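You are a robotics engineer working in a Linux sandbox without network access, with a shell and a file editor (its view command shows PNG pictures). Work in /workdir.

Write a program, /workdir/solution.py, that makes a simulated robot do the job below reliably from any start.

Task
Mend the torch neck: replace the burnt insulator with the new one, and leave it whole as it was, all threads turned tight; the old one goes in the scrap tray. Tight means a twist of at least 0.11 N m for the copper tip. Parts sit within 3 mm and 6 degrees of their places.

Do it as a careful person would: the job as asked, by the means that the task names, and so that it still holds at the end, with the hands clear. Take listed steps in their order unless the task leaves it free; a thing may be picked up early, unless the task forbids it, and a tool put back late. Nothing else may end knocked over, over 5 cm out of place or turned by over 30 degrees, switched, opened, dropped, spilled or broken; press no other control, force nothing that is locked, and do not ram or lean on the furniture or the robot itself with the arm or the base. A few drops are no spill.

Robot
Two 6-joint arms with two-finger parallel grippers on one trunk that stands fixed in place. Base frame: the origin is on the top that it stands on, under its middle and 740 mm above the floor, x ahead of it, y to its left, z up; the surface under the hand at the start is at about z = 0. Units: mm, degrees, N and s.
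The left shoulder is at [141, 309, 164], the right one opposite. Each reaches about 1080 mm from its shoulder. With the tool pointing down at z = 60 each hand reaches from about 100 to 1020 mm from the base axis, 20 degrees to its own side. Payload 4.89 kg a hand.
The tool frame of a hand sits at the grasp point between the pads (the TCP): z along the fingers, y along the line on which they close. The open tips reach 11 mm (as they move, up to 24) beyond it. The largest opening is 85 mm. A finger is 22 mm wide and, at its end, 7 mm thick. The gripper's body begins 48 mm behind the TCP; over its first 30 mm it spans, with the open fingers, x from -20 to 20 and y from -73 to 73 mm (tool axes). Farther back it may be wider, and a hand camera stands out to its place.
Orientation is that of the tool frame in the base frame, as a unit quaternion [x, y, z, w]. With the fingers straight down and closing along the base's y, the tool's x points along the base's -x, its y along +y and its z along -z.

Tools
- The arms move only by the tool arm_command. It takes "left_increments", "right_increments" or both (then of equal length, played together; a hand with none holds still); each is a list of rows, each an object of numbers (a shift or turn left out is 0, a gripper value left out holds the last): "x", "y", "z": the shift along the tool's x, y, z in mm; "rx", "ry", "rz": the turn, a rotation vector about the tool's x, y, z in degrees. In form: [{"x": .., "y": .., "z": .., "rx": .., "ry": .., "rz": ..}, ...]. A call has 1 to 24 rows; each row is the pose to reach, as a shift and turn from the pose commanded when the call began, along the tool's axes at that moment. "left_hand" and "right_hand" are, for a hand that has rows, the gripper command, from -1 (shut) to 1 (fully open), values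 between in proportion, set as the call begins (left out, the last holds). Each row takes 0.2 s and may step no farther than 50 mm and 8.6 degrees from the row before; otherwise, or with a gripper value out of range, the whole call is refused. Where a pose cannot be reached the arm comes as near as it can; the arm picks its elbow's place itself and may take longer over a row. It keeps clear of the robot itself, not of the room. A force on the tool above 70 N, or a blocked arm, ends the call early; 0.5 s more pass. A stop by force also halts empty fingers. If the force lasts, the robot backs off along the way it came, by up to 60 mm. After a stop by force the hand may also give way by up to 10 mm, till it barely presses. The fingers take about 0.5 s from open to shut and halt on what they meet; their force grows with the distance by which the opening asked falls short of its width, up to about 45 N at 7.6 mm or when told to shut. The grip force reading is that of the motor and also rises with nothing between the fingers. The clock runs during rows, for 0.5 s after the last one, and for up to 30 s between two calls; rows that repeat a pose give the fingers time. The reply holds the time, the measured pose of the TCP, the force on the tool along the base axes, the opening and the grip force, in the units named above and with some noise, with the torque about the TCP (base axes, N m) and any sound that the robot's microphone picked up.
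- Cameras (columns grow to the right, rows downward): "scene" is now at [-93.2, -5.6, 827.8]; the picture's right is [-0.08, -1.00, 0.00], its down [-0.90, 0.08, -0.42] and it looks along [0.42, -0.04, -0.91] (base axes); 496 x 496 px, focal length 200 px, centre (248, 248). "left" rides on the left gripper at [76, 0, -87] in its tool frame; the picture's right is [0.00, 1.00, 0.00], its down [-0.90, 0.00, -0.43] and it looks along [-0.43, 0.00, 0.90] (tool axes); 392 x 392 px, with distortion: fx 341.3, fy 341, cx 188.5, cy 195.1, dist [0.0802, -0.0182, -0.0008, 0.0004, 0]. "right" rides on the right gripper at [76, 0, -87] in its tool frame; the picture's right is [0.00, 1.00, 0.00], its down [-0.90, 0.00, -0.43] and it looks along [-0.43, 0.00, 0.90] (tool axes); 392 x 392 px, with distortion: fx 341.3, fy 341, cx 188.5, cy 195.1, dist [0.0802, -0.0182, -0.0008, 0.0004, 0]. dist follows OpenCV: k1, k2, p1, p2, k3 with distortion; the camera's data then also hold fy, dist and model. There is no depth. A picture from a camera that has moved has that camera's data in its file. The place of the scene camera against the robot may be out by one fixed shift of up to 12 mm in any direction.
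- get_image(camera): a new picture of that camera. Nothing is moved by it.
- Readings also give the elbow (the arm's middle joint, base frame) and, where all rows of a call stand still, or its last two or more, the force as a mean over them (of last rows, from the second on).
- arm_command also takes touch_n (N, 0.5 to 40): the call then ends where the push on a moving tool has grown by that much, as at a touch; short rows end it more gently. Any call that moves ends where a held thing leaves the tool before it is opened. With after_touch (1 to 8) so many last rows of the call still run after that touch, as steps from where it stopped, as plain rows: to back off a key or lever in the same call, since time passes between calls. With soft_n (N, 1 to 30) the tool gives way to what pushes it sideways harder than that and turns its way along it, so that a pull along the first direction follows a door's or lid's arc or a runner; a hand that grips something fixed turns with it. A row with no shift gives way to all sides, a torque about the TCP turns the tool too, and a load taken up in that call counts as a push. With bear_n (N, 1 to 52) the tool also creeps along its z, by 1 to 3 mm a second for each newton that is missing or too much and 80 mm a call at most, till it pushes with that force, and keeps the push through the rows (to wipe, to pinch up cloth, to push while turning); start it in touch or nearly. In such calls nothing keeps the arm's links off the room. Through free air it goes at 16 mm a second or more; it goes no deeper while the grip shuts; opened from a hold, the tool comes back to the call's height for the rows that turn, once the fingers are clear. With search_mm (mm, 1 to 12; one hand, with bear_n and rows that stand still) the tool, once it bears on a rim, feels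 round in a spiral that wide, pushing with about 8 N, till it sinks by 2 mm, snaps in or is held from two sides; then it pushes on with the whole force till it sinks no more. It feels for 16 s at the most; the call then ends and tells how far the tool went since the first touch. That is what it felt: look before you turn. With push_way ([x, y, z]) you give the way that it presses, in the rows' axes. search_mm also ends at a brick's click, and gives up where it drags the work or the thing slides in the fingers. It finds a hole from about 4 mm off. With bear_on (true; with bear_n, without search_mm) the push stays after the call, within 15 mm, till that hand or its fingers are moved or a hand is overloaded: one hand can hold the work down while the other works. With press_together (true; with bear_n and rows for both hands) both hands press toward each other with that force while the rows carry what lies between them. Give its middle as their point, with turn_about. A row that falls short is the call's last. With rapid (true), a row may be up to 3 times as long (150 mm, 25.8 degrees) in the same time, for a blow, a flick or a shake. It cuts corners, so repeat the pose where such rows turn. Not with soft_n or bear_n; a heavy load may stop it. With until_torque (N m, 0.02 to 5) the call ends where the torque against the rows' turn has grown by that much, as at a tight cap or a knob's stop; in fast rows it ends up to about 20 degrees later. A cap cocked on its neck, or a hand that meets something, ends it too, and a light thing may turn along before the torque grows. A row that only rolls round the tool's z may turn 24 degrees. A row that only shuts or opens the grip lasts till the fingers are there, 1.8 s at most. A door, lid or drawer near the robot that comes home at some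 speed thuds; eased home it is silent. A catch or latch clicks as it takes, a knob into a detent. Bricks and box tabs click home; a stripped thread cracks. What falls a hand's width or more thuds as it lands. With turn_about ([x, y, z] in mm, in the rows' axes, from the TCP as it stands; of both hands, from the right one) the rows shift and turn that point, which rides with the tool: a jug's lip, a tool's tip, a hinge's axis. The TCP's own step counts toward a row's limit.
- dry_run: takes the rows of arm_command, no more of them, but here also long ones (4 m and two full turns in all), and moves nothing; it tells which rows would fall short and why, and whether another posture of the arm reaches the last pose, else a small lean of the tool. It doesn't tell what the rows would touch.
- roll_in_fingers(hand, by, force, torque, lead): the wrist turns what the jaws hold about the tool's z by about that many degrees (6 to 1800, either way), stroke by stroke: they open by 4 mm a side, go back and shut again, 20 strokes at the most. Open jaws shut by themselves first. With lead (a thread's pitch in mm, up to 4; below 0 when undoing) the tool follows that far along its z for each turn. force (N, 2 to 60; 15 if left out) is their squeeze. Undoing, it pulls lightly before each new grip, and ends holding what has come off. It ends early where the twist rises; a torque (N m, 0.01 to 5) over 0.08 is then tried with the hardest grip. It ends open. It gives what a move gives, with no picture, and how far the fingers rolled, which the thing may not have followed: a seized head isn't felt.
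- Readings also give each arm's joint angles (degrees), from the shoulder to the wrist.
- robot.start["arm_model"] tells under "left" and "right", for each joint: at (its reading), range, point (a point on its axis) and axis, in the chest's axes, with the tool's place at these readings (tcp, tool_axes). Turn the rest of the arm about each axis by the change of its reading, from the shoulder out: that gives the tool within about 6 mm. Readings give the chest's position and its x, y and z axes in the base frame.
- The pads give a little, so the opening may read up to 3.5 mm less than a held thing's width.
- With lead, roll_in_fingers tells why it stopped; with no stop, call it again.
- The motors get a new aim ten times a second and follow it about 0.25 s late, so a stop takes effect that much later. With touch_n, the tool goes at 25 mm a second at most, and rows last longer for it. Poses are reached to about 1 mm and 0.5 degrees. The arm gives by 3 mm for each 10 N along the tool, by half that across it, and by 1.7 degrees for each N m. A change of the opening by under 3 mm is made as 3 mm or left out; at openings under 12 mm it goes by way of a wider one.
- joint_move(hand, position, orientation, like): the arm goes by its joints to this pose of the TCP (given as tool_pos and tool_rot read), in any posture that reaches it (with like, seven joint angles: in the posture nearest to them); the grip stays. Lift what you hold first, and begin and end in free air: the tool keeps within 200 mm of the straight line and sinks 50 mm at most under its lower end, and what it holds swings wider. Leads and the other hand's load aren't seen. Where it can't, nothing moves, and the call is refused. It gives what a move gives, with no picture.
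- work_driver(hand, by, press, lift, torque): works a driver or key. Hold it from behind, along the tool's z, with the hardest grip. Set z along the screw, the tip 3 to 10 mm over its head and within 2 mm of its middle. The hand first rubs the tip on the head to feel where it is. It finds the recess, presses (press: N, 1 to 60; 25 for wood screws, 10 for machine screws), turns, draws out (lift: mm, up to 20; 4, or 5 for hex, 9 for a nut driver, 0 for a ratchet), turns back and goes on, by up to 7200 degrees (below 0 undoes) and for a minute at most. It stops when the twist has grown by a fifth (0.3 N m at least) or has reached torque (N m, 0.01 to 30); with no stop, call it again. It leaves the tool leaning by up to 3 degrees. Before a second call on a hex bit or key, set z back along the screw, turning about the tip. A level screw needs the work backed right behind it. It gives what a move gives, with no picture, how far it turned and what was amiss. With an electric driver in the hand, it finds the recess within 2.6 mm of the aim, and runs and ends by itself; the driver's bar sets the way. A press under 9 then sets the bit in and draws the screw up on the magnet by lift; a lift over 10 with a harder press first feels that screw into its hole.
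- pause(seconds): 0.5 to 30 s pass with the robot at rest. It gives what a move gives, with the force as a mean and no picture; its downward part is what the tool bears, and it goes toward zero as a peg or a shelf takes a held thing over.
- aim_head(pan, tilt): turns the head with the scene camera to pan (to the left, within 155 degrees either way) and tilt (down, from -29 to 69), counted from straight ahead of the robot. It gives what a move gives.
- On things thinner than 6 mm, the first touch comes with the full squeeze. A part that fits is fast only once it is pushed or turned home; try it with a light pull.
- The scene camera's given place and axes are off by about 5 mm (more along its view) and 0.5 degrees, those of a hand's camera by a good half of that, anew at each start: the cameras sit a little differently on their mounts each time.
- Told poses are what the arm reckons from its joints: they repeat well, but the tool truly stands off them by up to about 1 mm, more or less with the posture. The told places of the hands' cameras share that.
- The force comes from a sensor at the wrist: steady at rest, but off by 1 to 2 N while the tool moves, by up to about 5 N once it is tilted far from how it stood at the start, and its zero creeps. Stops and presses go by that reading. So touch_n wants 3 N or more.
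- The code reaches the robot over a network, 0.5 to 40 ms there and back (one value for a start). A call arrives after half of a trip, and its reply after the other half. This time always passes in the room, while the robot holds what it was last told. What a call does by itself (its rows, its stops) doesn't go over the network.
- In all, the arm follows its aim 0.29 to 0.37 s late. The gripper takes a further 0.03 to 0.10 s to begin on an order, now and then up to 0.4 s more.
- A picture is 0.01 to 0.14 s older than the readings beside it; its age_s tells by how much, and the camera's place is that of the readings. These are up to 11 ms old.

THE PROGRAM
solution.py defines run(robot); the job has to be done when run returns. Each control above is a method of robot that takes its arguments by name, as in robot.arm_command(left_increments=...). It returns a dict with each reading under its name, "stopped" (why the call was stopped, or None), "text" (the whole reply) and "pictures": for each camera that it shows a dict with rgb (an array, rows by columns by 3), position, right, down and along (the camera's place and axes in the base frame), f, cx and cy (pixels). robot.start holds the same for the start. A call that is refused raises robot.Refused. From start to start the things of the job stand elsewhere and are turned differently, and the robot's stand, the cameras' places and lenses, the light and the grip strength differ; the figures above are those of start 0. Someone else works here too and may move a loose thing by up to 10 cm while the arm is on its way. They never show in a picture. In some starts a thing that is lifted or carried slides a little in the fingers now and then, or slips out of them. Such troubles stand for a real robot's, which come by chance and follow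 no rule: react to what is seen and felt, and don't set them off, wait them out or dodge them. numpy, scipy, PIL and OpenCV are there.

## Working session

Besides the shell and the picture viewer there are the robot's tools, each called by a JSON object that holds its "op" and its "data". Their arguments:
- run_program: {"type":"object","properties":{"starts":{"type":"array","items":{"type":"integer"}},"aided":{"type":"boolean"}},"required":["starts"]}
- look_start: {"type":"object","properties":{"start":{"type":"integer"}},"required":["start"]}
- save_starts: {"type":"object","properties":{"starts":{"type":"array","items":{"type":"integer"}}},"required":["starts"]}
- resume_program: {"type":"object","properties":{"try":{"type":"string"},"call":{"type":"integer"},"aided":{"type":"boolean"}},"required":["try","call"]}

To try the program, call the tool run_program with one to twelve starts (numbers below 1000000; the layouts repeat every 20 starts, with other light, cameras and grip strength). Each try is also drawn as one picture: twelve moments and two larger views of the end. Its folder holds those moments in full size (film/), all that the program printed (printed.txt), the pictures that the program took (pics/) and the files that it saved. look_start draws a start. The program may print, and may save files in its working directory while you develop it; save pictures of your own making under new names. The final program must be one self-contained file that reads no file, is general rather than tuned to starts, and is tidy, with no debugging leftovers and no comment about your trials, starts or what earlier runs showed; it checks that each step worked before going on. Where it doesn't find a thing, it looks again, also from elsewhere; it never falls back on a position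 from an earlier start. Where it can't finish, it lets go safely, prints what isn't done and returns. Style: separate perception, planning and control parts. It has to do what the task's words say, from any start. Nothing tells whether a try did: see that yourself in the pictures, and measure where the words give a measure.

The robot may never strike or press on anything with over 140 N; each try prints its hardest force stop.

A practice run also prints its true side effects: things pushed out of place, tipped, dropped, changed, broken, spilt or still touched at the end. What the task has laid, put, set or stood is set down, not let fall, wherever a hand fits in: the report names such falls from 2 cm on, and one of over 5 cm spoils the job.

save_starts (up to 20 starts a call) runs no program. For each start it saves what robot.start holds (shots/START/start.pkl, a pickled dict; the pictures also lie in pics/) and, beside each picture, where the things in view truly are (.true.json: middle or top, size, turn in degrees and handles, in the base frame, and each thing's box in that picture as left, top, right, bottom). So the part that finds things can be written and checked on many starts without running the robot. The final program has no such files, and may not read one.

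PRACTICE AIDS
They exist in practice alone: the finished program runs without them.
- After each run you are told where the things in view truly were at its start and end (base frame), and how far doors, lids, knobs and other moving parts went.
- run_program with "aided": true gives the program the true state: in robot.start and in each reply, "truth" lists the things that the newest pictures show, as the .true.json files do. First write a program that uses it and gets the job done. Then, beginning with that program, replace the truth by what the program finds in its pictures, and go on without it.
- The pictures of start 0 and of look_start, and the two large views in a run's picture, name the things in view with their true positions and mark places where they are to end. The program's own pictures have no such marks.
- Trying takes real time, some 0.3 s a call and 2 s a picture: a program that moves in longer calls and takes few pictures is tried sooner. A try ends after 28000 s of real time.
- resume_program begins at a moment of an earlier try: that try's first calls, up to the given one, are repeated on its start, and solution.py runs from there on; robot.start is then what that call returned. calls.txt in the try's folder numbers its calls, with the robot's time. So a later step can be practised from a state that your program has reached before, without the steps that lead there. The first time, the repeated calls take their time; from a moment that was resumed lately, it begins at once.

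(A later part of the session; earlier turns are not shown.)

```bash
cd /workdir && ls && wc -l src/*.py && cat build.sh && cat src/a_shapes.py
```

```text
aided1.py
build.sh
c1.py
data.py
dbg.py
e1.py
e2.py
e3.py
e4.py
e5.py
e6.py
e7.py
e8.py
ed.py
ev.py
geo.py
lib0.py
m1.py
mk.sh
mont.py
my
pics
runs
shots
show.py
sol.py
sol_v1.py
solution.py
src
start0
t1.py
t2.py
t3.py
t4.py
t5.py
t6.py
t7.py
t8.py
tr.sh
where.py
  223 src/a_shapes.py
  358 src/b_perception.py
  271 src/c_planning.py
  176 src/d_control.py
  498 src/e_job.py
   12 src/x_cmd.py
   26 src/x_drop.py
    9 src/x_dry.py
   18 src/x_map.py
   20 src/x_tight.py
   14 src/y_exp.py
   72 src/z_trace.py
 1697 total
#!/bin/sh
# build.sh [harness files]
cd /workdir; cat src/a_*.py src/b_*.py src/c_*.py src/d_*.py src/e_*.py > sol.py; cat sol.py "$@" > solution.py; python3 -c "import solution" && wc -l sol.py
"""Replace the burnt insulator of a welding torch neck.

The right hand pulls the nozzle, unscrews the tip, lifts off the diffuser and
the burnt insulator, and builds the neck up again with the new insulator.
Lengths are in mm, angles in degrees, places in the robot's base frame.

Sections: shapes, perception, planning, control, the job.
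"""
from dataclasses import dataclass
from functools import lru_cache
from itertools import chain, combinations, product

import cv2
import numpy as np
from scipy.ndimage import maximum_filter1d
from scipy.optimize import least_squares, minimize
from scipy.spatial import ConvexHull
from scipy.spatial.transform import Rotation


class Trouble(Exception):
    """A step did not work."""


class Slipped(Trouble):
    """The held part has left the fingers."""


# =============================================================================
# Shapes. A shape is a list of convex pieces, each an array of corner points.
# =============================================================================

UP = np.array([0.0, 0.0, 1.0])


def at(place, z):
    return np.array([place[0], place[1], z], float)


def heading(angle):
    return np.array([np.cos(np.radians(angle)), np.sin(np.radians(angle)), 0.0])


def bearing(vector):
    return float(np.degrees(np.arctan2(vector[1], vector[0])))


def apart(a, b):
    """The distance of two places, seen from above."""
    return float(np.hypot(a[0] - b[0], a[1] - b[1]))


def box(xs, ys, zs):
    return np.array(list(product(xs, ys, zs)), float)


def circle(centre, axis, radius, count=24):
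    across = np.cross(axis, UP if abs(axis[2]) < 0.9 else [1.0, 0.0, 0.0])
    across /= np.linalg.norm(across)
    turn = np.linspace(0, 2 * np.pi, count, endpoint=False)[:, None]
    return centre + radius * (np.cos(turn) * across + np.sin(turn) * np.cross(axis, across))


def rod(start, end, radius):
    start, end = np.array(start, float), np.array(end, float)
    axis = (end - start) / np.linalg.norm(end - start)
    return np.vstack([circle(start, axis, radius, 12), circle(end, axis, radius, 12)])


def placed(shape, spot):
    """The shape set on the bench at spot = (x, y, turn)."""
    ahead = heading(spot[2])
    axes = np.array([ahead, np.cross(UP, ahead), UP])
    return [piece @ axes + at(spot, 0) for piece in shape]


@dataclass(frozen=True)
class Part:
    """A round part of the neck. Heights count from its lower end."""
    name: str
    colour: str
    outline: tuple      # convex sections, each as (height, radius) pairs
    width: float        # between the pads
    hold: float         # height of the TCP in a grip from above
    seat: float         # z of the lower end when it sits on the neck
    bore: float = 0.0   # radius of the hole in its upper end

    @property
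    def length(self):
        return self.outline[-1][-1][0]

    @property
    def top_radius(self):
        return self.outline[-1][-1][1]

    @property
    def two_way(self):
        """Both ends are alike."""
        return self.outline[0][0][1] == self.top_radius


@dataclass
class Lie:
    """Where a part is: its middle, and the direction of its upper end."""
    part: Part
    centre: np.ndarray
    axis: np.ndarray

    @classmethod
    def standing(cls, part, foot):
        return cls(part, np.array(foot, float) + UP * part.length / 2, UP)

    @property
    def foot(self):
        return self.centre - self.axis * self.part.length / 2

    @property
    def top(self):
        return self.centre + self.axis * self.part.length / 2

    @property
    def upright(self):
        return self.axis[2] > 0.9

    @property
    def height(self):
        return float(np.ptp(np.vstack(self.shape())[:, 2]))

    def shape(self):
        rim = circle(np.zeros(3), self.axis, 1.0)
        return [np.vstack([self.foot + self.axis * h + rim * r for h, r in section])
                for section in self.part.outline]


NOZZLE = Part('copper nozzle', 'copper', (((0, 14), (46, 14), (70, 11)),), 28, 44, 74, 8.5)
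TIP = Part('copper tip', 'copper',
           (((0, 3), (7, 3)), ((7, 7), (19, 7)), ((19, 6), (31, 6), (40, 4))), 15, 33, 101)
DIFFUSER = Part('gas diffuser', 'pink', (((0, 9.5), (18, 9.5)),), 19, 26, 90, 6.1)
BURNT = Part('burnt insulator', 'soot', (((0, 11), (16, 11)),), 22, 26, 74, 6.1)
FRESH = Part('new insulator', 'white', (((0, 11), (16, 11)),), 22, 26, 74, 6.1)

POST_TOP = 108.0
THREAD_PITCH = 1.25
PLATE_TOP, TRAY_FLOOR, RACK_TOP = 8.0, 4.0, 12.0
RACK_PITCH = 23.5

STAND = [box((-40, 40), (-55, 55), (0, PLATE_TOP)), box((-18, 18), (-20, 20), (0, 70))]
BOLTS = [rod((x, y, 8), (x, y, 13), 5) for x in (-30, 30) for y in (-45, 45)]
POST = [rod((0, 0, 70), (0, 0, 74), 14), rod((0, 0, 74), (0, 0, POST_TOP), 6)]
TUBE = [rod((18, 0, 27), (72, 0, 27), 7), rod((70, 0, 27), (126, -42, 27), 7)]
TUBE_END = [rod((122, -40, 27), (154, -64, 27), 15)]
TRAY = [box((-65, 65), (-50, 50), (0, 28))]
TRAY_WALLS = [box(xs, (-50, 50), (0, 28)) for xs in ((-65, -61), (61, 65))] + \
             [box((-65, 65), ys, (0, 28)) for ys in ((-50, -46), (46, 50))]
RACK = [box((-40, 40), (-13, 13), (0, RACK_TOP))]
RACK_TABS = [box(xs, (-10, 10), (0, 7)) for xs in ((-58, -40), (40, 58))]
LEAFLET = [np.vstack([box((-210, 210), (-96, 96), (0,)), box((-210, 210), (39,), (265,))])]
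WALL = [box((470, 600), (-900, 900), (0, 900))]     # behind the bench, counted from the stand
ARM_BASE = {'left': np.array([60.0, 420.0, 0.0]), 'right': np.array([60.0, -420.0, 0.0])}
ROBOT_TRUNK = [box((-150, 80), (-45, 45), (0, 170))] + [rod(base, base + 260 * UP, 95) for base in ARM_BASE.values()]

PAD_HALF = 11.0
CAMERA_AT = np.array([76.0, 0.0, -87.0])


def finger_reach(gap):
    """How far the finger ends stand beyond the TCP."""
    return np.sqrt(57.0 ** 2 - (gap / 2 - 5.5) ** 2) - 33.0


def finger_shape(gap):
    """Pads and linkages in the tool frame."""
    half, end = gap / 2, finger_reach(gap)
    pieces = []
    for side in (-1, 1):
        def slab(x, inner, outer, z):
            return box((-x, x), (side * inner, side * outer), (z,))
        pieces += [np.vstack([slab(PAD_HALF, half, half + 7.5, end), slab(PAD_HALF, half, half + 9, end - 15)]),
                   np.vstack([slab(PAD_HALF, half, half + 12, end - 15), slab(14, half, half + 19, end - 38)]),
                   np.vstack([slab(14, half + 2, half + 20, end - 38), slab(20, half + 2, half + 33, end - 55),
                              slab(20, 12, 73, -78)])]
    return pieces


def hand_shape(gap):
    """Fingers, body, camera and wrist in the tool frame."""
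    return finger_shape(gap) + [box((-20, 20), (-35, 35), (-48, -78)), rod((0, 0, -78), (0, 0, -190), 45),
                                rod((0, 0, -190), (0, 0, -320), 62),
                                CAMERA_AT + box((-40, 24), (-24, 24), (8, -35))]


@dataclass
class Pose:
    """A pose of the tool: fingers down, turned by yaw, then tilted about the closing line.

    At yaw 0 the camera is on the robot's side of the fingers. A positive tilt raises it.
    """
    place: np.ndarray
    yaw: float = 0.0
    tilt: float = 0.0

    @property
    def rotation(self):
        return Rotation.from_euler('ZY', [self.yaw, 180 + self.tilt], degrees=True)

    def shifted(self, by):
        return Pose(self.place + by, self.yaw, self.tilt)

    def at_height(self, z):
        return Pose(at(self.place, z), self.yaw, self.tilt)

    def towards(self, other, share):
        return Pose(*(a + (b - a) * share for a, b in
                      ((self.place, other.place), (self.yaw, other.yaw), (self.tilt, other.tilt))))

    def carry(self, points):
        """Points of the tool frame in the base frame."""
        return self.rotation.apply(points) + self.place

    def holding(self, load):
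        """A lie of the tool frame in the base frame."""
        return Lie(load.part, self.carry(load.centre), self.rotation.apply(load.axis))
```

```bash
cd /workdir && cat src/b_perception.py
```

```text
# =============================================================================
# Perception
# =============================================================================

# Colours as (log red/green, log blue/green), counted from the bench's wood.
TINTS = {
    'wood': ((0, 0), (0.03, -0.08), (0.06, -0.16)),
    'grey': ((-0.09, 0.15), (-0.15, 0.24), (-0.22, 0.36)),
    'pink': ((0.2, 0.25), (0.3, 0.27)),
    'copper': ((0.3, -0.05), (0.38, -0.18), (0.43, -0.33), (0.48, -0.5), (0.55, -0.1), (0.7, -0.35), (0.9, -0.25),
               (0.38, 0.04)),
    'red': ((0.6, 0.19), (0.75, 0.17), (0.9, 0.12), (1.1, 0.05)),
    'blue': ((-0.5, 0.7), (-0.65, 0.85)),
    'brass': ((0.1, -0.45), (0.12, -0.7)),
}


def ramp(values, low, high):
    return np.clip((values - low) / (high - low), 0, 1)


class View:
    """An undistorted picture with its camera's pose and its colours."""

    def __init__(self, picture, mount_error=np.zeros(6)):
        self.focus = np.array([picture['f'], picture.get('fy', picture['f'])], float)
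        self.middle = np.array([picture['cx'], picture['cy']], float)
        self.told = (np.array(picture['position'], float),
                     np.array([picture[key] for key in ('right', 'down', 'along')], float))
        self.remount(mount_error)
        lens = np.array([[self.focus[0], 0, self.middle[0]], [0, self.focus[1], self.middle[1]], [0, 0, 1]])
        bend = np.array(picture.get('dist', np.zeros(5)), float)
        rgb = np.asarray(picture['rgb'], np.float32)
        self.valid = cv2.undistort(np.ones(rgb.shape[:2], np.float32), lens, bend) > 0.99
        red, green, blue = np.log(cv2.GaussianBlur(cv2.undistort(rgb, lens, bend), (0, 0), 0.7) + 8).transpose(2, 0, 1)
        levels = np.dstack([red - green, blue - green, green])
        wood = (abs(levels[..., 0] - 0.2) < 0.15) & (abs(levels[..., 1] + 0.35) < 0.14) & (green > 4)
        levels -= np.median(levels[wood], axis=0) if wood.mean() > 0.02 else np.float32([0.2, -0.33, 4.8])
        self.tint, self.light = levels[..., :2], np.ascontiguousarray(levels[..., 2])
        self.off_tint = {name: np.min([np.hypot(levels[..., 0] - u, levels[..., 1] - v) for u, v in tints], axis=0)
                         for name, tints in TINTS.items()}

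    def remount(self, error):
        """Correct the camera's pose by a shift and a turn in its own axes."""
        origin, axes = self.told
        self.origin = origin + error[:3] @ axes
        self.axes = Rotation.from_rotvec(error[3:], degrees=True).as_matrix() @ axes

    def project(self, points):
        seen = (np.asarray(points) - self.origin) @ self.axes.T
        return seen[..., :2] / np.maximum(seen[..., 2:], 10) * self.focus + self.middle

    def point_at(self, pixel, z):
        ray = np.append((np.asarray(pixel) - self.middle) / self.focus, 1) @ self.axes
        return self.origin + ray * (z - self.origin[2]) / ray[2]

    def mm_per_pixel(self, point):
        return (point - self.origin) @ self.axes[2] / self.focus[0]

    def sample(self, image, points):
        pixels = np.atleast_2d(self.project(points)).astype(np.float32)
        grid = pixels if pixels.ndim == 3 else pixels[None]
        return cv2.remap(image.astype(np.float32), grid, None, cv2.INTER_LINEAR).reshape(pixels.shape[:-1])

    def draw(self, shape, size=None, corner=(0, 0), zoom=1.0):
        """The shape's silhouette, in the whole picture or in a zoomed window of it."""
        canvas = np.zeros(size or self.valid.shape, np.uint8)
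        for piece in map(self.in_front, shape):
            if len(piece):
                pixels = (self.project(piece) - corner) * zoom
                cv2.fillConvexPoly(canvas, cv2.convexHull(np.int32(np.round(pixels * 16))), 1, shift=4)
        return canvas

    def in_front(self, piece):
        """The portion of a convex piece that is ahead of the lens."""
        depth = (piece - self.origin) @ self.axes[2] - 30
        if depth.min() > 0:
            return piece
        ahead, behind = piece[depth > 0], piece[depth <= 0]
        share = depth[depth > 0, None] / (depth[depth > 0, None] - depth[depth <= 0])
        cuts = ahead[:, None] + share[..., None] * (behind - ahead[:, None])
        return np.vstack([ahead, cuts.reshape(-1, 3)])

    def free_of(self, shape, margin=3):
        """The valid pixels that the shape does not cover."""
        return self.valid & (cv2.dilate(self.draw(shape), np.ones((2 * margin + 1,) * 2, np.uint8)) == 0)

    def likeness(self, colour):
        """From 0 to 1, how much each pixel looks like the colour."""
        if colour == 'white':
            like = np.float32(self.likeness('grey') * ramp(self.light, -1.5, -1.0))
            return cv2.morphologyEx(like, cv2.MORPH_OPEN, cv2.getStructuringElement(cv2.MORPH_CROSS, (3, 3)))
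        if colour == 'soot':
            plain = ramp(np.hypot(self.tint[..., 0] - 0.05, self.tint[..., 1] - 0.13), 0.4, 0.2)
            return plain * ramp(self.light, -0.1, -0.3) * ramp(4 * self.tint.sum(axis=2) - self.light, 0.65, 1.05)
        rival = np.min([off for name, off in self.off_tint.items() if name != colour], axis=0)
        like = ramp(self.off_tint[colour] / (self.off_tint[colour] + rival + 1e-6), 0.75, 0.25)
        if colour == 'copper':
            glint = cv2.morphologyEx(like, cv2.MORPH_CLOSE, cv2.getStructuringElement(cv2.MORPH_ELLIPSE, (13, 13)))
            like = np.maximum(like, glint * ramp(self.light, -0.1, 0.15))
        return like

    def blobs(self, colour, z, areas, ignore=(), thinnest=0.0):
        """Patches of the colour whose area on the level z is in range: (middle, outline) of each."""
        mask = np.uint8((self.likeness(colour) > 0.5) & self.free_of(ignore))
        size = max(2, int(thinnest / self.mm_per_pixel(self.point_at(self.middle, z))))
        if size > 2:
            cv2.drawContours(mask, cv2.findContours(mask, cv2.RETR_EXTERNAL, cv2.CHAIN_APPROX_NONE)[0], -1, 1, -1)
        mask = cv2.morphologyEx(mask, cv2.MORPH_OPEN, np.ones((size, size), np.uint8))
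        found = []
        for contour in cv2.findContours(mask, cv2.RETR_EXTERNAL, cv2.CHAIN_APPROX_NONE)[0]:
            if len(contour) < 8:
                continue
            outline = np.array([self.point_at(pixel, z) for pixel in cv2.convexHull(contour)[:, 0]])
            flat = cv2.moments(np.float32(outline[:, :2]))
            if areas[0] < flat['m00'] < areas[1] and (outline - self.origin).dot(self.axes[2]).min() > 0:
                found.append((np.array([flat['m10'] / flat['m00'], flat['m01'] / flat['m00'], z]), outline))
        return found


class Silhouettes:
    """Windows round a thing in one or more views, to fit its shape to its colour."""

    def __init__(self, views, colour, centre, radius, ignore=()):
        self.windows = []
        for view in views:
            half = radius / max(view.mm_per_pixel(centre), 0.1)
            corner, zoom = view.project(centre) - half, 100 / half
            warp = np.array([[zoom, 0, -corner[0] * zoom], [0, zoom, -corner[1] * zoom]])
            like, valid = (cv2.warpAffine(np.float32(image), warp, (200, 200))
                           for image in (view.likeness(colour), view.free_of(ignore)))
            self.windows.append((view, corner, zoom, like, valid, (2 * like - 1) * valid))

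    def gain(self, shape):
        return sum(float(weight[view.draw(shape, (200, 200), corner, zoom) > 0].sum())
                   for view, corner, zoom, _, _, weight in self.windows)

    def fit(self, shape_of, guess, steps, effort=40):
        """The values near the guess whose shape covers the colour best, and that shape's gain."""
        guess, steps = np.array(guess, float), np.array(steps, float)
        simplex = np.vstack([np.zeros(len(guess)), np.eye(len(guess))])
        best = minimize(lambda x: -self.gain(shape_of(guess + x * steps)), simplex[0], method='Nelder-Mead',
                        options=dict(initial_simplex=simplex, xatol=0.02, fatol=1, maxfev=effort * len(guess)))
        return guess + best.x * steps, -best.fun

    def match(self, shape):
        """The overlap of shape and colour, from 0 to 1, and the share of the shape that is in sight."""
        both = either = visible = whole = 1e-6
        for view, corner, zoom, like, valid, _ in self.windows:
            drawn = view.draw(shape, (200, 200), corner, zoom)
            near = cv2.dilate(drawn, np.ones((25, 25), np.uint8)) * valid
            both += (drawn * (like > 0.5) * valid).sum()
            either += (np.maximum(drawn, like > 0.5) * near).sum()
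            visible += (drawn * valid).sum()
            whole += drawn.sum()
        return (both / either if visible > 50 else 0.0), visible / whole


def hole_contrast(view, centres, radius):
    """How much darker it is just inside than just outside level circles, for an array of centres."""
    rim = circle(np.zeros(3), UP, 1.0, 36)
    band = max(0.5, 1.2 * view.mm_per_pixel(centres[0]))
    inside, outside = (centres[:, None] + rim * (radius + side * band) for side in (-1, 1))
    step = view.sample(view.light, outside) - view.sample(view.light, inside)
    seen = view.sample(view.valid, outside) * view.sample(view.valid, inside)
    return (np.tanh(step) * seen).mean(axis=1)


def find_hole(view, guess, radius, span):
    """The middle of the dark round hole within span of the guess, and its contrast."""
    best = np.array(guess, float)
    for reach, step in ((span, 0.6), (0.8, 0.05)):
        offsets = np.arange(-reach, reach + step / 2, step)
        centres = best + box(offsets, offsets, (0,))
        contrast = hole_contrast(view, centres, radius)
        best = centres[contrast.argmax()]
    return best, float(contrast.max())


def find_mouth(view, guess, span):
    """The middle of the nozzle's mouth on the neck."""
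    mouth, contrast = find_hole(view, at(guess, NOZZLE.seat + NOZZLE.length), NOZZLE.bore, span)
    return mouth if contrast > 0.3 else None


def mouth_height(view, neck):
    """The z of the nozzle's mouth on the neck's axis, or None."""
    centres = np.array([at(neck, z) for z in NOZZLE.seat + NOZZLE.length + np.arange(-6, 20, 0.25)])
    contrast = hole_contrast(view, centres, NOZZLE.bore)
    return centres[contrast.argmax(), 2] if contrast.max() > 0.2 else None


def calibrate(views, mouths):
    """The camera's error on its mount and the neck's axis, from the mouth seen all round."""
    pixels = [view.project(mouth) for view, mouth in zip(views, mouths)]

    def misfit(values):
        for view in views:
            view.remount(values[:6])
        off = [view.project(at(values[6:], mouths[0][2])) - pixel for view, pixel in zip(views, pixels)]
        return np.concatenate([np.ravel(off) / 0.3, values[:3] / 2.0, values[3:6] / 0.3])

    best = least_squares(misfit, np.r_[np.zeros(6), np.mean(mouths, axis=0)[:2]]).x
    worst = np.abs(misfit(best)[:-6]).max() * 0.3
    return (best[:6], best[6:]) if worst < 2.0 else None


def bare_share(view, points):
    """The share of the points at which the view shows bare wood."""
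    return float(view.sample((view.likeness('wood') > 0.5) & view.valid & (view.light > -0.7), points).mean())


def colour_share(view, colour, points):
    """The share of the points in sight at which the view shows the colour."""
    seen = view.sample(view.valid, points)
    return float(view.sample(view.likeness(colour), points) @ seen / max(1, seen.sum()))


def find_stand(view):
    """The rough middle of the blue plate that has bench all round it."""
    plates = [(bare_share(view, circle(at(middle, 0), UP, 95)), tuple(middle))
              for middle, _ in view.blobs('blue', PLATE_TOP, (3500, 16000))]
    bare, middle = max(plates, default=(0, None))
    return np.array(middle[:2]) if bare > 0.45 else None


def find_stand_turn(views, neck):
    """The direction in which the torch's tube leaves the stand."""
    blue = Silhouettes(views, 'blue', at(neck, 20), 110)
    turn = max(range(0, 180, 10), key=lambda angle: blue.gain(placed(STAND, (*neck, angle))))
    turn = blue.fit(lambda x: placed(STAND, (*neck, x[0])), [turn], [4])[0][0]
    black = Silhouettes(views, 'soot', at(neck, 20), 220)
    return max((turn, turn - 180), key=lambda angle: black.gain(placed(TUBE_END, (*neck, angle))))


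def find_block(views, shape, colour, z, areas, least_match, near=None):
    """The spot (x, y, turn) of an oblong thing on the bench, by its colour and outline."""
    radius = 1.5 * np.linalg.norm(np.vstack(shape), axis=1).max()
    best, best_match = None, least_match
    for view in views:
        for middle, _ in view.blobs(colour, z, areas):
            if near is not None and apart(middle, near[0]) > near[1]:
                continue
            seen = Silhouettes(views, colour, middle, radius)
            rough = [seen.fit(lambda x: placed(shape, x), (*middle[:2], turn), (radius / 8, radius / 8, 15), 25)
                     for turn in range(0, 360, 45)]
            spot = seen.fit(lambda x: placed(shape, x), max(rough, key=lambda r: r[1])[0], (5, 5, 3))[0]
            match, visible = seen.match(placed(shape, spot))
            if match > best_match and visible > 0.1:
                best, best_match = spot, match
    return best


def find_rack(views):
    """The spot of the rack: three dark holes in a row, in wood."""
    best, best_depth = None, 0.0
    for view in views:
        hollow = cv2.GaussianBlur(view.light, (0, 0), 4.0) - cv2.GaussianBlur(view.light, (0, 0), 1.0)
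        peaks = (hollow == cv2.dilate(hollow, np.ones((7, 7), np.uint8))) & (hollow > 0.25) & view.valid
        holes = [(view.point_at((u, v), RACK_TOP), hollow[v, u]) for v, u in np.argwhere(peaks)]
        holes = [hole for hole in holes if bare_share(view, circle(hole[0], UP, 9, 12)) > 0.7]
        for (a, depth_a), (b, depth_b) in combinations(holes, 2):
            if abs(apart(a, b) - 2 * RACK_PITCH) < 4:
                for c, depth_c in holes:
                    depth = min(depth_a, depth_b, depth_c)
                    if apart(c, (a + b) / 2) < 2.5 and depth > best_depth:
                        best, best_depth = np.append(((a + b + c) / 3)[:2], bearing(b - a)), depth
    return best


def find_by_bore(view, lie, span):
    """The standing part within span of the given lie, by the dark bore in its upper end; or None."""
    part = lie.part
    if not (part.bore and lie.upright):
        return None
    top, contrast = find_hole(view, lie.top, part.bore, span)
    rim = view.sample(view.likeness(part.colour), circle(top, UP, (part.bore + part.top_radius) / 2))
    return Lie.standing(part, top - UP * part.length) if contrast > 0.25 and rim.mean() > 0.75 else None


def fit_standing(seen, part, foot):
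    shift = seen.fit(lambda x: Lie.standing(part, foot + at(x, 0)).shape(), (0, 0), (3, 3))[0]
    return Lie.standing(part, foot + at(shift, 0))


def fit_lying(seen, part, centre, free_height):
    """The best fit of the part on its side; with two views its height and slope are fitted too."""
    def lie(x):
        slope = np.radians(x[4]) if len(x) > 3 else 0.0
        return Lie(part, centre + at(x, x[3] if len(x) > 3 else 0),
                   heading(x[2]) * np.cos(slope) + UP * np.sin(slope))

    rough = [seen.fit(lambda x: lie(x).shape(), (0, 0, angle), (3, 3, 15), 20)
             for angle in range(0, 180 if part.two_way else 360, 45)]
    best = max(rough, key=lambda r: r[1])[0]
    if free_height:
        return lie(seen.fit(lambda x: lie(x).shape(), (*best, 0, 0), (1.5, 1.5, 5, 4, 5), 60)[0])
    return lie(seen.fit(lambda x: lie(x).shape(), best, (1, 1, 4))[0])


def find_part(views, part, ignore, floor_at, near=None):
    """How a loose part stands or lies in the views, or None. near is (place, distance)."""
    areas = (0.3 * part.width * min(part.length, 30), 4 * part.width * part.length)
    best, best_match, tried = None, 0.62, []
    for view in views:
        for middle, _ in view.blobs(part.colour, part.width / 2, areas, ignore, 0.4 * part.width):
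            pixel = view.project(middle)
            stands = view.point_at(pixel, part.length / 2)
            floor = floor_at(stands)
            foot = at(view.point_at(pixel, floor + part.length / 2), floor)
            lies = view.point_at(pixel, floor_at(middle) + part.width / 2)
            if any(apart(lies, other) < 8 for other in tried):
                continue
            if near is not None and min(apart(lies, near[0]), apart(foot, near[0])) > near[1]:
                continue
            tried.append(lies)
            seen = Silhouettes(views, part.colour, lies, 0.6 * part.length + part.width + 8, ignore)
            standing = fit_standing(seen, part, foot)
            certain = find_by_bore(view, standing, 8)
            if certain:
                return certain
            for lie in standing, fit_lying(seen, part, lies, len(views) > 1):
                match, visible = seen.match(lie.shape())
                if part.two_way and lie.upright:
                    match -= 0.1
                if match > best_match and visible > 0.4:
                    best, best_match = lie, match
    return best


def find_again(view, lie, ignore):
    """The part where the view shows it now, if that is about where and how it was; else None."""
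    def shifted(x):
        return Lie(lie.part, lie.centre + at(x, 0), lie.axis)

    found = find_by_bore(view, lie, 5)
    if found:
        return found
    seen = Silhouettes([view], lie.part.colour, lie.centre, 0.6 * lie.part.length + lie.part.width + 8, ignore)
    found = shifted(seen.fit(lambda x: shifted(x).shape(), (0, 0), (1.5, 1.5))[0])
    return found if seen.match(found.shape())[0] > 0.6 else None


def find_on_neck(view, part, neck, ignore):
    """The part as it sits on the neck's axis, at whatever height, or None.

    The side of a ring may take on the bench's tint, so its upper face alone will do.
    """
    if part.seat + part.length < POST_TOP:
        ignore = ignore + [rod(at(neck, part.seat + part.length), at(neck, POST_TOP), 5)]
    lies = [Lie.standing(part, at(neck, part.seat + rise)) for rise in np.arange(0, 40, 0.5)]
    options = [(lie, lie.shape()) for lie in lies]
    if part.two_way:
        options += [(lie, [circle(lie.top, UP, part.top_radius)]) for lie in lies]
    seen = Silhouettes([view], part.colour, lies[20].centre, part.length / 2 + 35, ignore)
    lie, shape = max(options, key=lambda option: seen.gain(option[1]))
    return lie if seen.match(shape)[0] > 0.5 else None
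```

```bash
cd /workdir && cat src/c_planning.py src/d_control.py
```

```text
# =============================================================================
# Planning
# =============================================================================

YAWS = range(-105, 181, 15)
LEANS = ((55, -35), (-35, 55))      # tilts for taking a lying part and for standing it up
SURVEY_HEIGHT = 380.0


class Bench:
    """What is known of the work place."""

    def __init__(self):
        self.neck = self.stand = self.tray = self.rack = self.leaflet = None
        self.lies = {}
        self.survey = []

    def on_neck(self, lie):
        return apart(lie.centre, self.neck) < 4 and lie.foot[2] > 65

    def seated(self, part):
        return Lie.standing(part, at(self.neck, part.seat))

    def floor_at(self, place):
        """The height of what a part rests on there."""
        for spot, shape, z in ((self.stand, STAND, PLATE_TOP), (self.tray, TRAY, TRAY_FLOOR),
                               (self.rack, RACK, RACK_TOP)):
            if spot is not None and Room(placed(shape, spot)).distances(at(place, 4)[None]).min() < 0:
                return z
        return 0.0

    def things(self, *pairs):
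        return [piece for shape, spot in pairs if spot is not None for piece in placed(shape, spot)]

    def other_parts(self, part):
        return [piece for other, lie in self.lies.items() if other is not part for piece in lie.shape()]

    def lookalikes(self, part):
        """What must not be taken for the part."""
        twin = {NOZZLE: TIP, TIP: NOZZLE, FRESH: BURNT, BURNT: FRESH}.get(part)
        shape = self.things((LEAFLET, self.leaflet)) + (self.lies[twin].shape() if twin in self.lies else [])
        if part in (FRESH, BURNT):
            shape += self.things((BOLTS + TUBE + TUBE_END, self.stand), (RACK_TABS, self.rack)) + ROBOT_TRUNK
        return shape

    def room(self, without=None):
        """All that the hand must keep clear of, but for one part."""
        return Room(self.things((STAND + BOLTS + POST + TUBE + TUBE_END + WALL, self.stand), (TRAY_WALLS, self.tray),
                                (RACK + RACK_TABS, self.rack), (LEAFLET, self.leaflet))
                    + self.other_parts(without) + ROBOT_TRUNK)

    def free_places(self, part, near):
        """Places on bare bench with room round them; near ones well within the right arm's reach first."""
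        grid = box(np.arange(150, 520, 15), np.arange(-260, 330, 15), (6,))
        grid = grid[self.room(part).distances(grid, 60).min(axis=0) > 50]
        bare = np.zeros(len(grid), bool)
        for view in self.survey:
            wood = (view.likeness('wood') > 0.5) & view.valid
            bare |= view.sample(wood, grid[:, None] + circle(-6 * UP, UP, 25, 12)).min(axis=1) > 0.9
        return sorted((at(place, 0) for place in grid[bare] if not self.in_tray(place, -40)),
                      key=lambda place: apart(place, near) + 0.8 * max(0, place[1] - 150))

    def in_tray(self, place, margin):
        offset = at(place, 0) - at(self.tray, 0)
        along, across = offset @ heading(self.tray[2]), offset @ heading(self.tray[2] + 90)
        return abs(along) < 65 - margin and abs(across) < 50 - margin


class Room:
    """Convex obstacles."""

    def __init__(self, shape):
        self.pieces = [(piece.min(axis=0), piece.max(axis=0), np.unique(ConvexHull(piece).equations.round(6), axis=0))
                       for piece in shape]

    def distances(self, points, most=20.0):
        """From each obstacle (rows) to each point (columns); never too large."""
        result = np.full((len(self.pieces), len(points)), float(most))
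        for row, (low, high, faces) in zip(result, self.pieces):
            near = ((points > low - most) & (points < high + most)).all(axis=1)
            row[near] = np.minimum(most, (points[near] @ faces[:, :3].T + faces[:, 3]).max(axis=1))
        return result


def skin(shape, spacing=9.0):
    """Points along the edges of a shape."""
    points = []
    for piece in shape:
        edges = {edge for face in ConvexHull(piece).simplices for edge in combinations(sorted(face), 2)}
        for a, b in edges:
            points.append(np.linspace(piece[a], piece[b], int(np.linalg.norm(piece[a] - piece[b]) / spacing) + 2))
    return np.unique(np.vstack(points).round(1), axis=0)


@lru_cache(maxsize=None)
def hand_skin(gap):
    fingers = finger_shape(gap)
    return np.vstack([skin(fingers), skin(hand_shape(gap)[len(fingers):], 30.0)])


def wrist_skin(pose, base):
    """Points on the arm's two links before the hand."""
    wrist = pose.carry([0, 0, -242.0])
    out = at(wrist - base, 0)
    side = heading(bearing(out) - np.sign(base[1]) * np.degrees(np.arccos(min(1, 127 / np.linalg.norm(out)))))
    back = np.cross(side, pose.rotation.apply(UP)) * -np.sign(base[1])
    joint = wrist + 100 * back / np.linalg.norm(back)
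    ball = np.vstack([circle(np.zeros(3), axis, 60, 8) for axis in np.eye(3)])
    return np.vstack([ball + joint + side * offset for offset in (20, -60, -140)])


@dataclass
class Grasp:
    """A pose for gripping or letting go, come at from rise above it with the fingers gap apart."""
    pose: Pose
    width: float
    gap: float
    rise: float = 0.0
    cost: float = 0.0

    @property
    def above(self):
        return self.pose.shifted(UP * self.rise)


def grasp_of(lie, pose, width, spare, cost=0.0):
    return Grasp(pose, width, min(85, width + spare), lie.centre[2] + lie.height / 2 + 38 - pose.place[2], cost)


def grasps_from_above(lie):
    """Grasps with the fingers straight down; the narrow and the off-centre ones are for tight spots."""
    part = lie.part
    if lie.upright:
        ways = [(lie.foot + UP * part.hold, yaw, part.width) for yaw in YAWS]
    else:
        ways = [(lie.centre + UP * (finger_reach(width) - 5), bearing(lie.axis) + 90 * quarter, width)
                for quarter in range(-4, 5) for width in [part.length if quarter % 2 else part.width]]
    return [grasp_of(lie, Pose(place + heading(yaw) * shift, yaw), width, spare, cost)
            for place, yaw, width in ways if -130 < yaw < 215
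            for spare, shift, cost in ((20, 0, 0), (9, 0, 70), (9, -7, 350), (9, 7, 350))]


def leaning_grasps(lie):
    """Grasps of a lying part, so slanted that a quarter turn of the hand stands the part on its foot."""
    part, grasps = lie.part, []
    for axis in (lie.axis, -lie.axis)[:1 + part.two_way]:
        axis = heading(bearing(axis))
        for (tilt, _), turns in product(LEANS, (-360, 0, 360)):
            slant = np.radians(abs(tilt))
            along = max(2.5, part.length - 50) + PAD_HALF * np.cos(slant) - part.length / 2
            up = max(2.5, part.width / 2 - 9) + PAD_HALF * np.sin(slant) - part.width / 2
            pose = Pose(lie.centre + axis * along + UP * up, bearing(axis * np.sign(tilt)) + turns, tilt)
            if -150 < pose.yaw < 235:
                place = pose.carry([0, 0, -finger_reach(part.width)])
                grasps.append(grasp_of(lie, Pose(place, pose.yaw, tilt), part.width, 20))
    return grasps


def pose_resting(load, place, yaw, tilt=0.0):
    """The pose at which the load rests on the place."""
    lie = Pose(np.zeros(3), yaw, tilt).holding(load)
    return Pose(place + UP * lie.height / 2 - lie.centre, yaw, tilt)


class Planner:
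    """Chooses poses and ways that keep a hand and its load clear of things."""

    def __init__(self, bench, hand):
        self.bench, self.hand = bench, hand

    def clearances(self, room, pose, gap, extra=np.zeros((0, 3))):
        """The hand's distance from each obstacle and its body's from the bench; and its lowest point's height."""
        local = hand_skin(round(gap))
        wrist = wrist_skin(pose, self.hand.base)
        points = np.vstack([pose.carry(np.vstack([extra, local])), wrist])
        body = np.vstack([pose.carry(local[local[:, 2] < -40]), wrist])
        return np.append(room.distances(points).min(axis=1), body[:, 2].min()), points[:, 2].min()

    def leg(self, room, start, goal, gap):
        """Waypoints from start to goal over the things between them, or None. A load is carried low."""
        load = self.hand.load
        extra = skin(load.shape()) if load else np.zeros((0, 3))
        count = int(max(apart(start.place, goal.place) / 15, abs(goal.yaw - start.yaw) / 15,
                        abs(goal.tilt - start.tilt) / 10)) + 2
        poses = [start.towards(goal, share) for share in np.linspace(0, 1, count)]
        levels = np.arange((min if load else max)(start.place[2], goal.place[2]), 560, 12)

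        def is_clear(pose):
            gaps, lowest = self.clearances(room, pose, gap, extra)
            return gaps.min() > 11.5 and lowest > (38 if load else 12)

        heights = [next((z for z in levels if is_clear(pose.at_height(z))), None) for pose in poses]
        if None in heights:
            return None
        heights = maximum_filter1d(heights, 3)
        heights[[0, -1]] = np.maximum(heights[[0, -1]], (start.place[2], goal.place[2]))
        steps = np.arange(count)
        heights = (heights - 36 * abs(steps - steps[:, None])).max(axis=1)
        corners = [0, 0, *np.flatnonzero(abs(np.diff(heights, 2)) > 0.1) + 1, -1, -1]
        return [poses[k].at_height(heights[k]) for k in corners] + [goal]

    def route(self, goal, gap, then=()):
        """Waypoints to the goal: straight, or else by way of a turn in open air; or None."""
        start, room, gap = self.hand.pose, self.bench.room(), max(gap, self.hand.gap)
        air = np.array([330.0, self.hand.base[1] / 4, 300.0])
        for stations in ([start, goal], [start, Pose(air, start.yaw, start.tilt), Pose(air, goal.yaw, goal.tilt), goal]):
            legs = [self.leg(room, a, b, gap) for a, b in zip(stations, stations[1:])]
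            if all(legs) and self.hand.can_reach([*chain(*legs), *then]):
                return list(chain(*legs))
        return None

    def choose(self, grasps, part, least=-1.5, seen=None):
        """The reachable grasp with the most room round it and the least turning, or None.

        With seen, the camera should also have a free line of sight to that point.
        """
        room, rated = self.bench.room(part), []
        for grasp in grasps:
            gaps = np.min([self.clearances(room, grasp.pose.shifted(UP * rise), grasp.gap)[0]
                           for rise in (0, 30)], axis=0)
            if gaps.min() > least:
                cost = grasp.cost + (np.maximum(0, 15 - gaps) ** 2).sum()
                cost += 0.2 * abs(grasp.pose.yaw - self.hand.pose.yaw)
                if seen is not None:
                    sight = np.linspace(seen, grasp.pose.carry(CAMERA_AT), 30)[3:]
                    cost += 30 * max(0, 12 - room.distances(sight).min())
                rated.append((cost, len(rated), grasp))
        out_of_reach = set()
        for _, _, grasp in sorted(rated):
            way = grasp.pose.yaw, grasp.pose.tilt, round(grasp.pose.place[2] / 30)
            if way not in out_of_reach and self.route(grasp.above, grasp.gap, [grasp.pose]):
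                return grasp
            out_of_reach.add(way)
        return None

    def placing(self, place, tilt=0.0, least=-1.5, yaws=YAWS, rise=14):
        """The best way to rest the load on the place, or None."""
        load, width = self.hand.load, self.hand.load_width
        return self.choose([Grasp(pose_resting(load, place, yaw, tilt), width, min(85, width + 20), rise)
                            for yaw in yaws], load.part, least)

    def free_placing(self, near, tilt=0.0):
        """The best way to rest the load on a free place of the bench."""
        for place in self.bench.free_places(self.hand.load.part, near)[:300:4]:
            way = self.placing(place, tilt, 10, YAWS[1::2])
            if way:
                return way
        raise Trouble('there is no free place on the bench')

    def roomy_placing(self, near):
        """A way to lay the load down where a leaning hand can take it."""
        load = self.hand.load
        for place in self.bench.free_places(load.part, near)[:400:8]:
            for yaw in sorted(YAWS[1::2], key=lambda yaw: abs(yaw - self.hand.pose.yaw)):
                there = pose_resting(load, place, yaw).holding(load)
                way = self.choose(leaning_grasps(there), load.part, 14) and self.placing(place, 0.0, 10, [yaw])
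                if way:
                    return way
        raise Trouble('there is no room to stand the %s up' % load.part.name)

    def lookouts(self, near=None):
        """Poses from which to search: round the given place first, then over this hand's part of the bench."""
        poses = [] if near is None else [Pose(at(near, 250), yaw) for yaw in (0, 180)]
        if self.hand.side == 'left':
            over = [(330, 450, 0), (330, 450, 180), (300, 600, 90), (330, 450, -90), (420, 600, 0), (250, 640, 180)]
        else:
            over = [(max(190, self.bench.neck[0] + x), self.bench.neck[1] + y, yaw) for x, y, yaw in (
                (0, -170, 0), (0, 130, 0), (170, -60, 0), (170, -260, 0), (0, 0, 180), (60, 160, 90),
                (60, -160, -90), (200, 150, 0), (40, -60, 90), (40, 60, -90), (0, -200, 180), (0, 160, 180))]
        return poses + [Pose(np.array([x, y, SURVEY_HEIGHT]), yaw) for x, y, yaw in over]

# =============================================================================
# Control
# =============================================================================

class Hand:
    """One arm, moved by absolute poses. load is the held part, in the tool frame."""

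    def __init__(self, robot, side):
        self.robot, self.side, self.base = robot, side, ARM_BASE[side]
        self.reading = robot.start
        self.load, self.load_width = None, 0.0
        self.mount_error = np.zeros(6)
        self.take_measured_pose()

    def read(self, name):
        return np.array(self.reading['%s_%s' % (self.side, name)], float)

    @property
    def place(self):
        return self.read('tool_pos')

    @property
    def rotation(self):
        return Rotation.from_quat(self.read('tool_rot'))

    @property
    def gap(self):
        return float(self.read('finger_gap'))

    @property
    def twist(self):
        """The torque, in N m, with which the held part resists being screwed in."""
        return float(self.read('wrist_torque')[2])

    @property
    def unwound_yaw(self):
        """The yaw at which the last joint is in the middle of its range."""
        return float(self.read('joint angles')[0]) * self.handedness

    @property
    def handedness(self):
        """The arms are mirror images of each other."""
        return 1 if self.side == 'right' else -1

    def take_measured_pose(self):
        """Count the next rows from where the tool is."""
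        _, closing, ahead = self.rotation.as_matrix().T
        about = self.unwound_yaw - self.read('joint angles')[-1] * self.handedness
        yaw = about + (bearing(closing) - 90 - about + 180) % 360 - 180
        tilt = np.degrees(np.arctan2(-ahead @ heading(yaw), -ahead[2]))
        self.pose = Pose(self.place, yaw, tilt if abs(tilt) > 2 else 0.0)
        self.commanded = self.rotation

    def rows(self, poses):
        """The poses as increments; the rotation vectors run on without a jump past half a turn."""
        back, rows, turn = self.commanded.inv(), [], np.zeros(3)
        for pose in poses:
            short = (back * pose.rotation).as_rotvec(degrees=True)
            other = short * (1 - 360 / max(np.linalg.norm(short), 1e-9))
            turn = min(short, other, key=lambda vector: np.linalg.norm(vector - turn))
            values = np.append(back.apply(pose.place - self.pose.place), turn)
            rows.append(dict(zip(('x', 'y', 'z', 'rx', 'ry', 'rz'), map(float, values))))
        return rows

    def steps(self, waypoints, shift, turn, roll):
        poses, last = [], self.pose
        for pose in waypoints:
            way = np.linalg.norm(pose.place - last.place)
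            swing = np.hypot(pose.yaw - last.yaw, pose.tilt - last.tilt)
            only_rolls = way < 3 and pose.tilt == last.tilt == 0
            count = max(1, int(np.ceil(max(way / shift, swing / (roll if only_rolls else turn)) - 1e-6)))
            poses += [last.towards(pose, (k + 1) / count) for k in range(count)]
            last = pose
        return poses

    def can_reach(self, waypoints):
        poses = self.steps(waypoints, 400, 60, 60)
        rows = self.rows([poses[k] for k in np.unique(np.linspace(0, len(poses) - 1, 24).round().astype(int))])
        return self.robot.dry_run(**{self.side + '_increments': rows})['text'].startswith('every row is in reach')

    def play(self, poses, gap=None, **options):
        """One call of the arm. Returns why it stopped early, if it did."""
        if gap is not None:
            options[self.side + '_hand'] = float(np.clip(gap / 42.5 - 1, -1, 1))
        self.reading = self.robot.arm_command(**{self.side + '_increments': self.rows(poses)}, **options)
        stopped = self.reading['stopped']
        short = np.linalg.norm(self.place - poses[-1].place) > 10
        if "on the row's line" in (stopped or ''):
            self.pose = self.pose.at_height(self.place[2])
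        elif stopped or 'bear_n' in options:
            self.take_measured_pose()
        else:
            self.pose, self.commanded = poses[-1], poses[-1].rotation
        if self.load and ('left the tool' in (stopped or '') or self.gap < self.load_width - 6):
            raise Slipped('the %s slipped out of the fingers' % self.load.part.name)
        if not options.keys() & {'touch_n', 'until_torque', 'bear_n'} and (stopped or short):
            raise Trouble('the %s arm was held up: %s' % (self.side, stopped or 'it fell short'))
        return stopped

    def move(self, *waypoints, gap=None, settle=0, shift=45.0, roll=22.0, **options):
        """Through the waypoints; a new gap is set before the tool moves."""
        poses = self.steps(waypoints, shift, 8.0, roll)
        if gap is not None or abs(poses[0].yaw - self.pose.yaw) > 8:
            poses.insert(0, self.pose)
        poses += poses[-1:] * settle
        for first in range(0, len(poses), 24):
            stopped = self.play(poses[first:first + 24], None if first else gap, **options)
            if stopped:
                return stopped
        return None

    def centre_on(self, place):
        """Take out the sideways lag that the arm has left."""
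        for _ in range(2):
            if apart(place, self.place) > 0.35:
                self.move(self.pose.shifted(at(place, 0) - at(self.place, 0)), settle=1)

    def feel_down(self, z, force=4):
        """Lower the tool to z; whether it touched something on the way."""
        return bool(self.move(self.pose.at_height(z), shift=5.0, settle=1, touch_n=force))

    def feel_for_hole(self):
        self.play([self.pose] * 2, bear_n=6, search_mm=4)

    def holds_fast(self):
        """Whether the gripped part resists a pull; one that does not is left raised."""
        return bool(self.move(self.pose.shifted(UP * 8), shift=2.0, settle=1, touch_n=4))

    def resists_tug(self):
        """Whether the gripped part resists a tug that is too light to undo a snap fit."""
        level = self.pose
        self.move(level, settle=1)
        before = self.read('force')[2]
        self.move(level.shifted(UP * 1.5), settle=2)
        pull = before - self.read('force')[2]
        self.move(level)
        return pull > 1.8

    def set_gap(self, gap):
        self.play([self.pose], gap)

    def grip(self, lie, width):
        """Shut the fingers on the part; whether it is between them."""
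        self.set_gap(0)
        if not width - 3.5 < self.gap < width + 2:
            return False
        back = self.rotation.inv()
        centre, axis = back.apply(lie.centre - self.place), back.apply(lie.axis)
        axis = axis * [1, 0, 1] if abs(axis[1]) < 0.7 else axis * [0, 1, 0]
        self.load, self.load_width = Lie(lie.part, centre * [1, 0, 1], axis / np.linalg.norm(axis)), width
        return True

    def load_lie(self):
        """Where the held part is in the room."""
        return Lie(self.load.part, self.rotation.apply(self.load.centre) + self.place, self.rotation.apply(self.load.axis))

    def let_go(self, spare=20):
        self.load = None
        self.set_gap(min(85, self.load_width + spare))

    def look(self):
        """A view from the hand's camera, without what the fingers and their load hide."""
        view = View(self.robot.get_image(camera=self.side)['pictures'][self.side], self.mount_error)
        hidden = finger_shape(self.gap) + (self.load.shape() if self.load else [])
        view.valid = view.free_of([self.rotation.apply(piece) + self.place for piece in hidden])
        return view

    def stow(self):
        """Swing the arm up and out to its own side, clear of the work and of the head's view."""
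        start, out = self.pose, at(self.pose.place - self.base, 0)
        self.move(*(Pose(self.base + heading(np.interp(share, (0, 1), (bearing(out), -100 * self.handedness)))
                         * np.interp(share, (0, 0.3), (np.linalg.norm(out), 460))
                         + UP * np.interp(share, (0, 0.2), (start.place[2], 540)),
                         np.interp(share, (0, 1), (start.yaw, -60 * self.handedness)))
                    for share in np.linspace(0.2, 1, 5)), shift=49.0)
```

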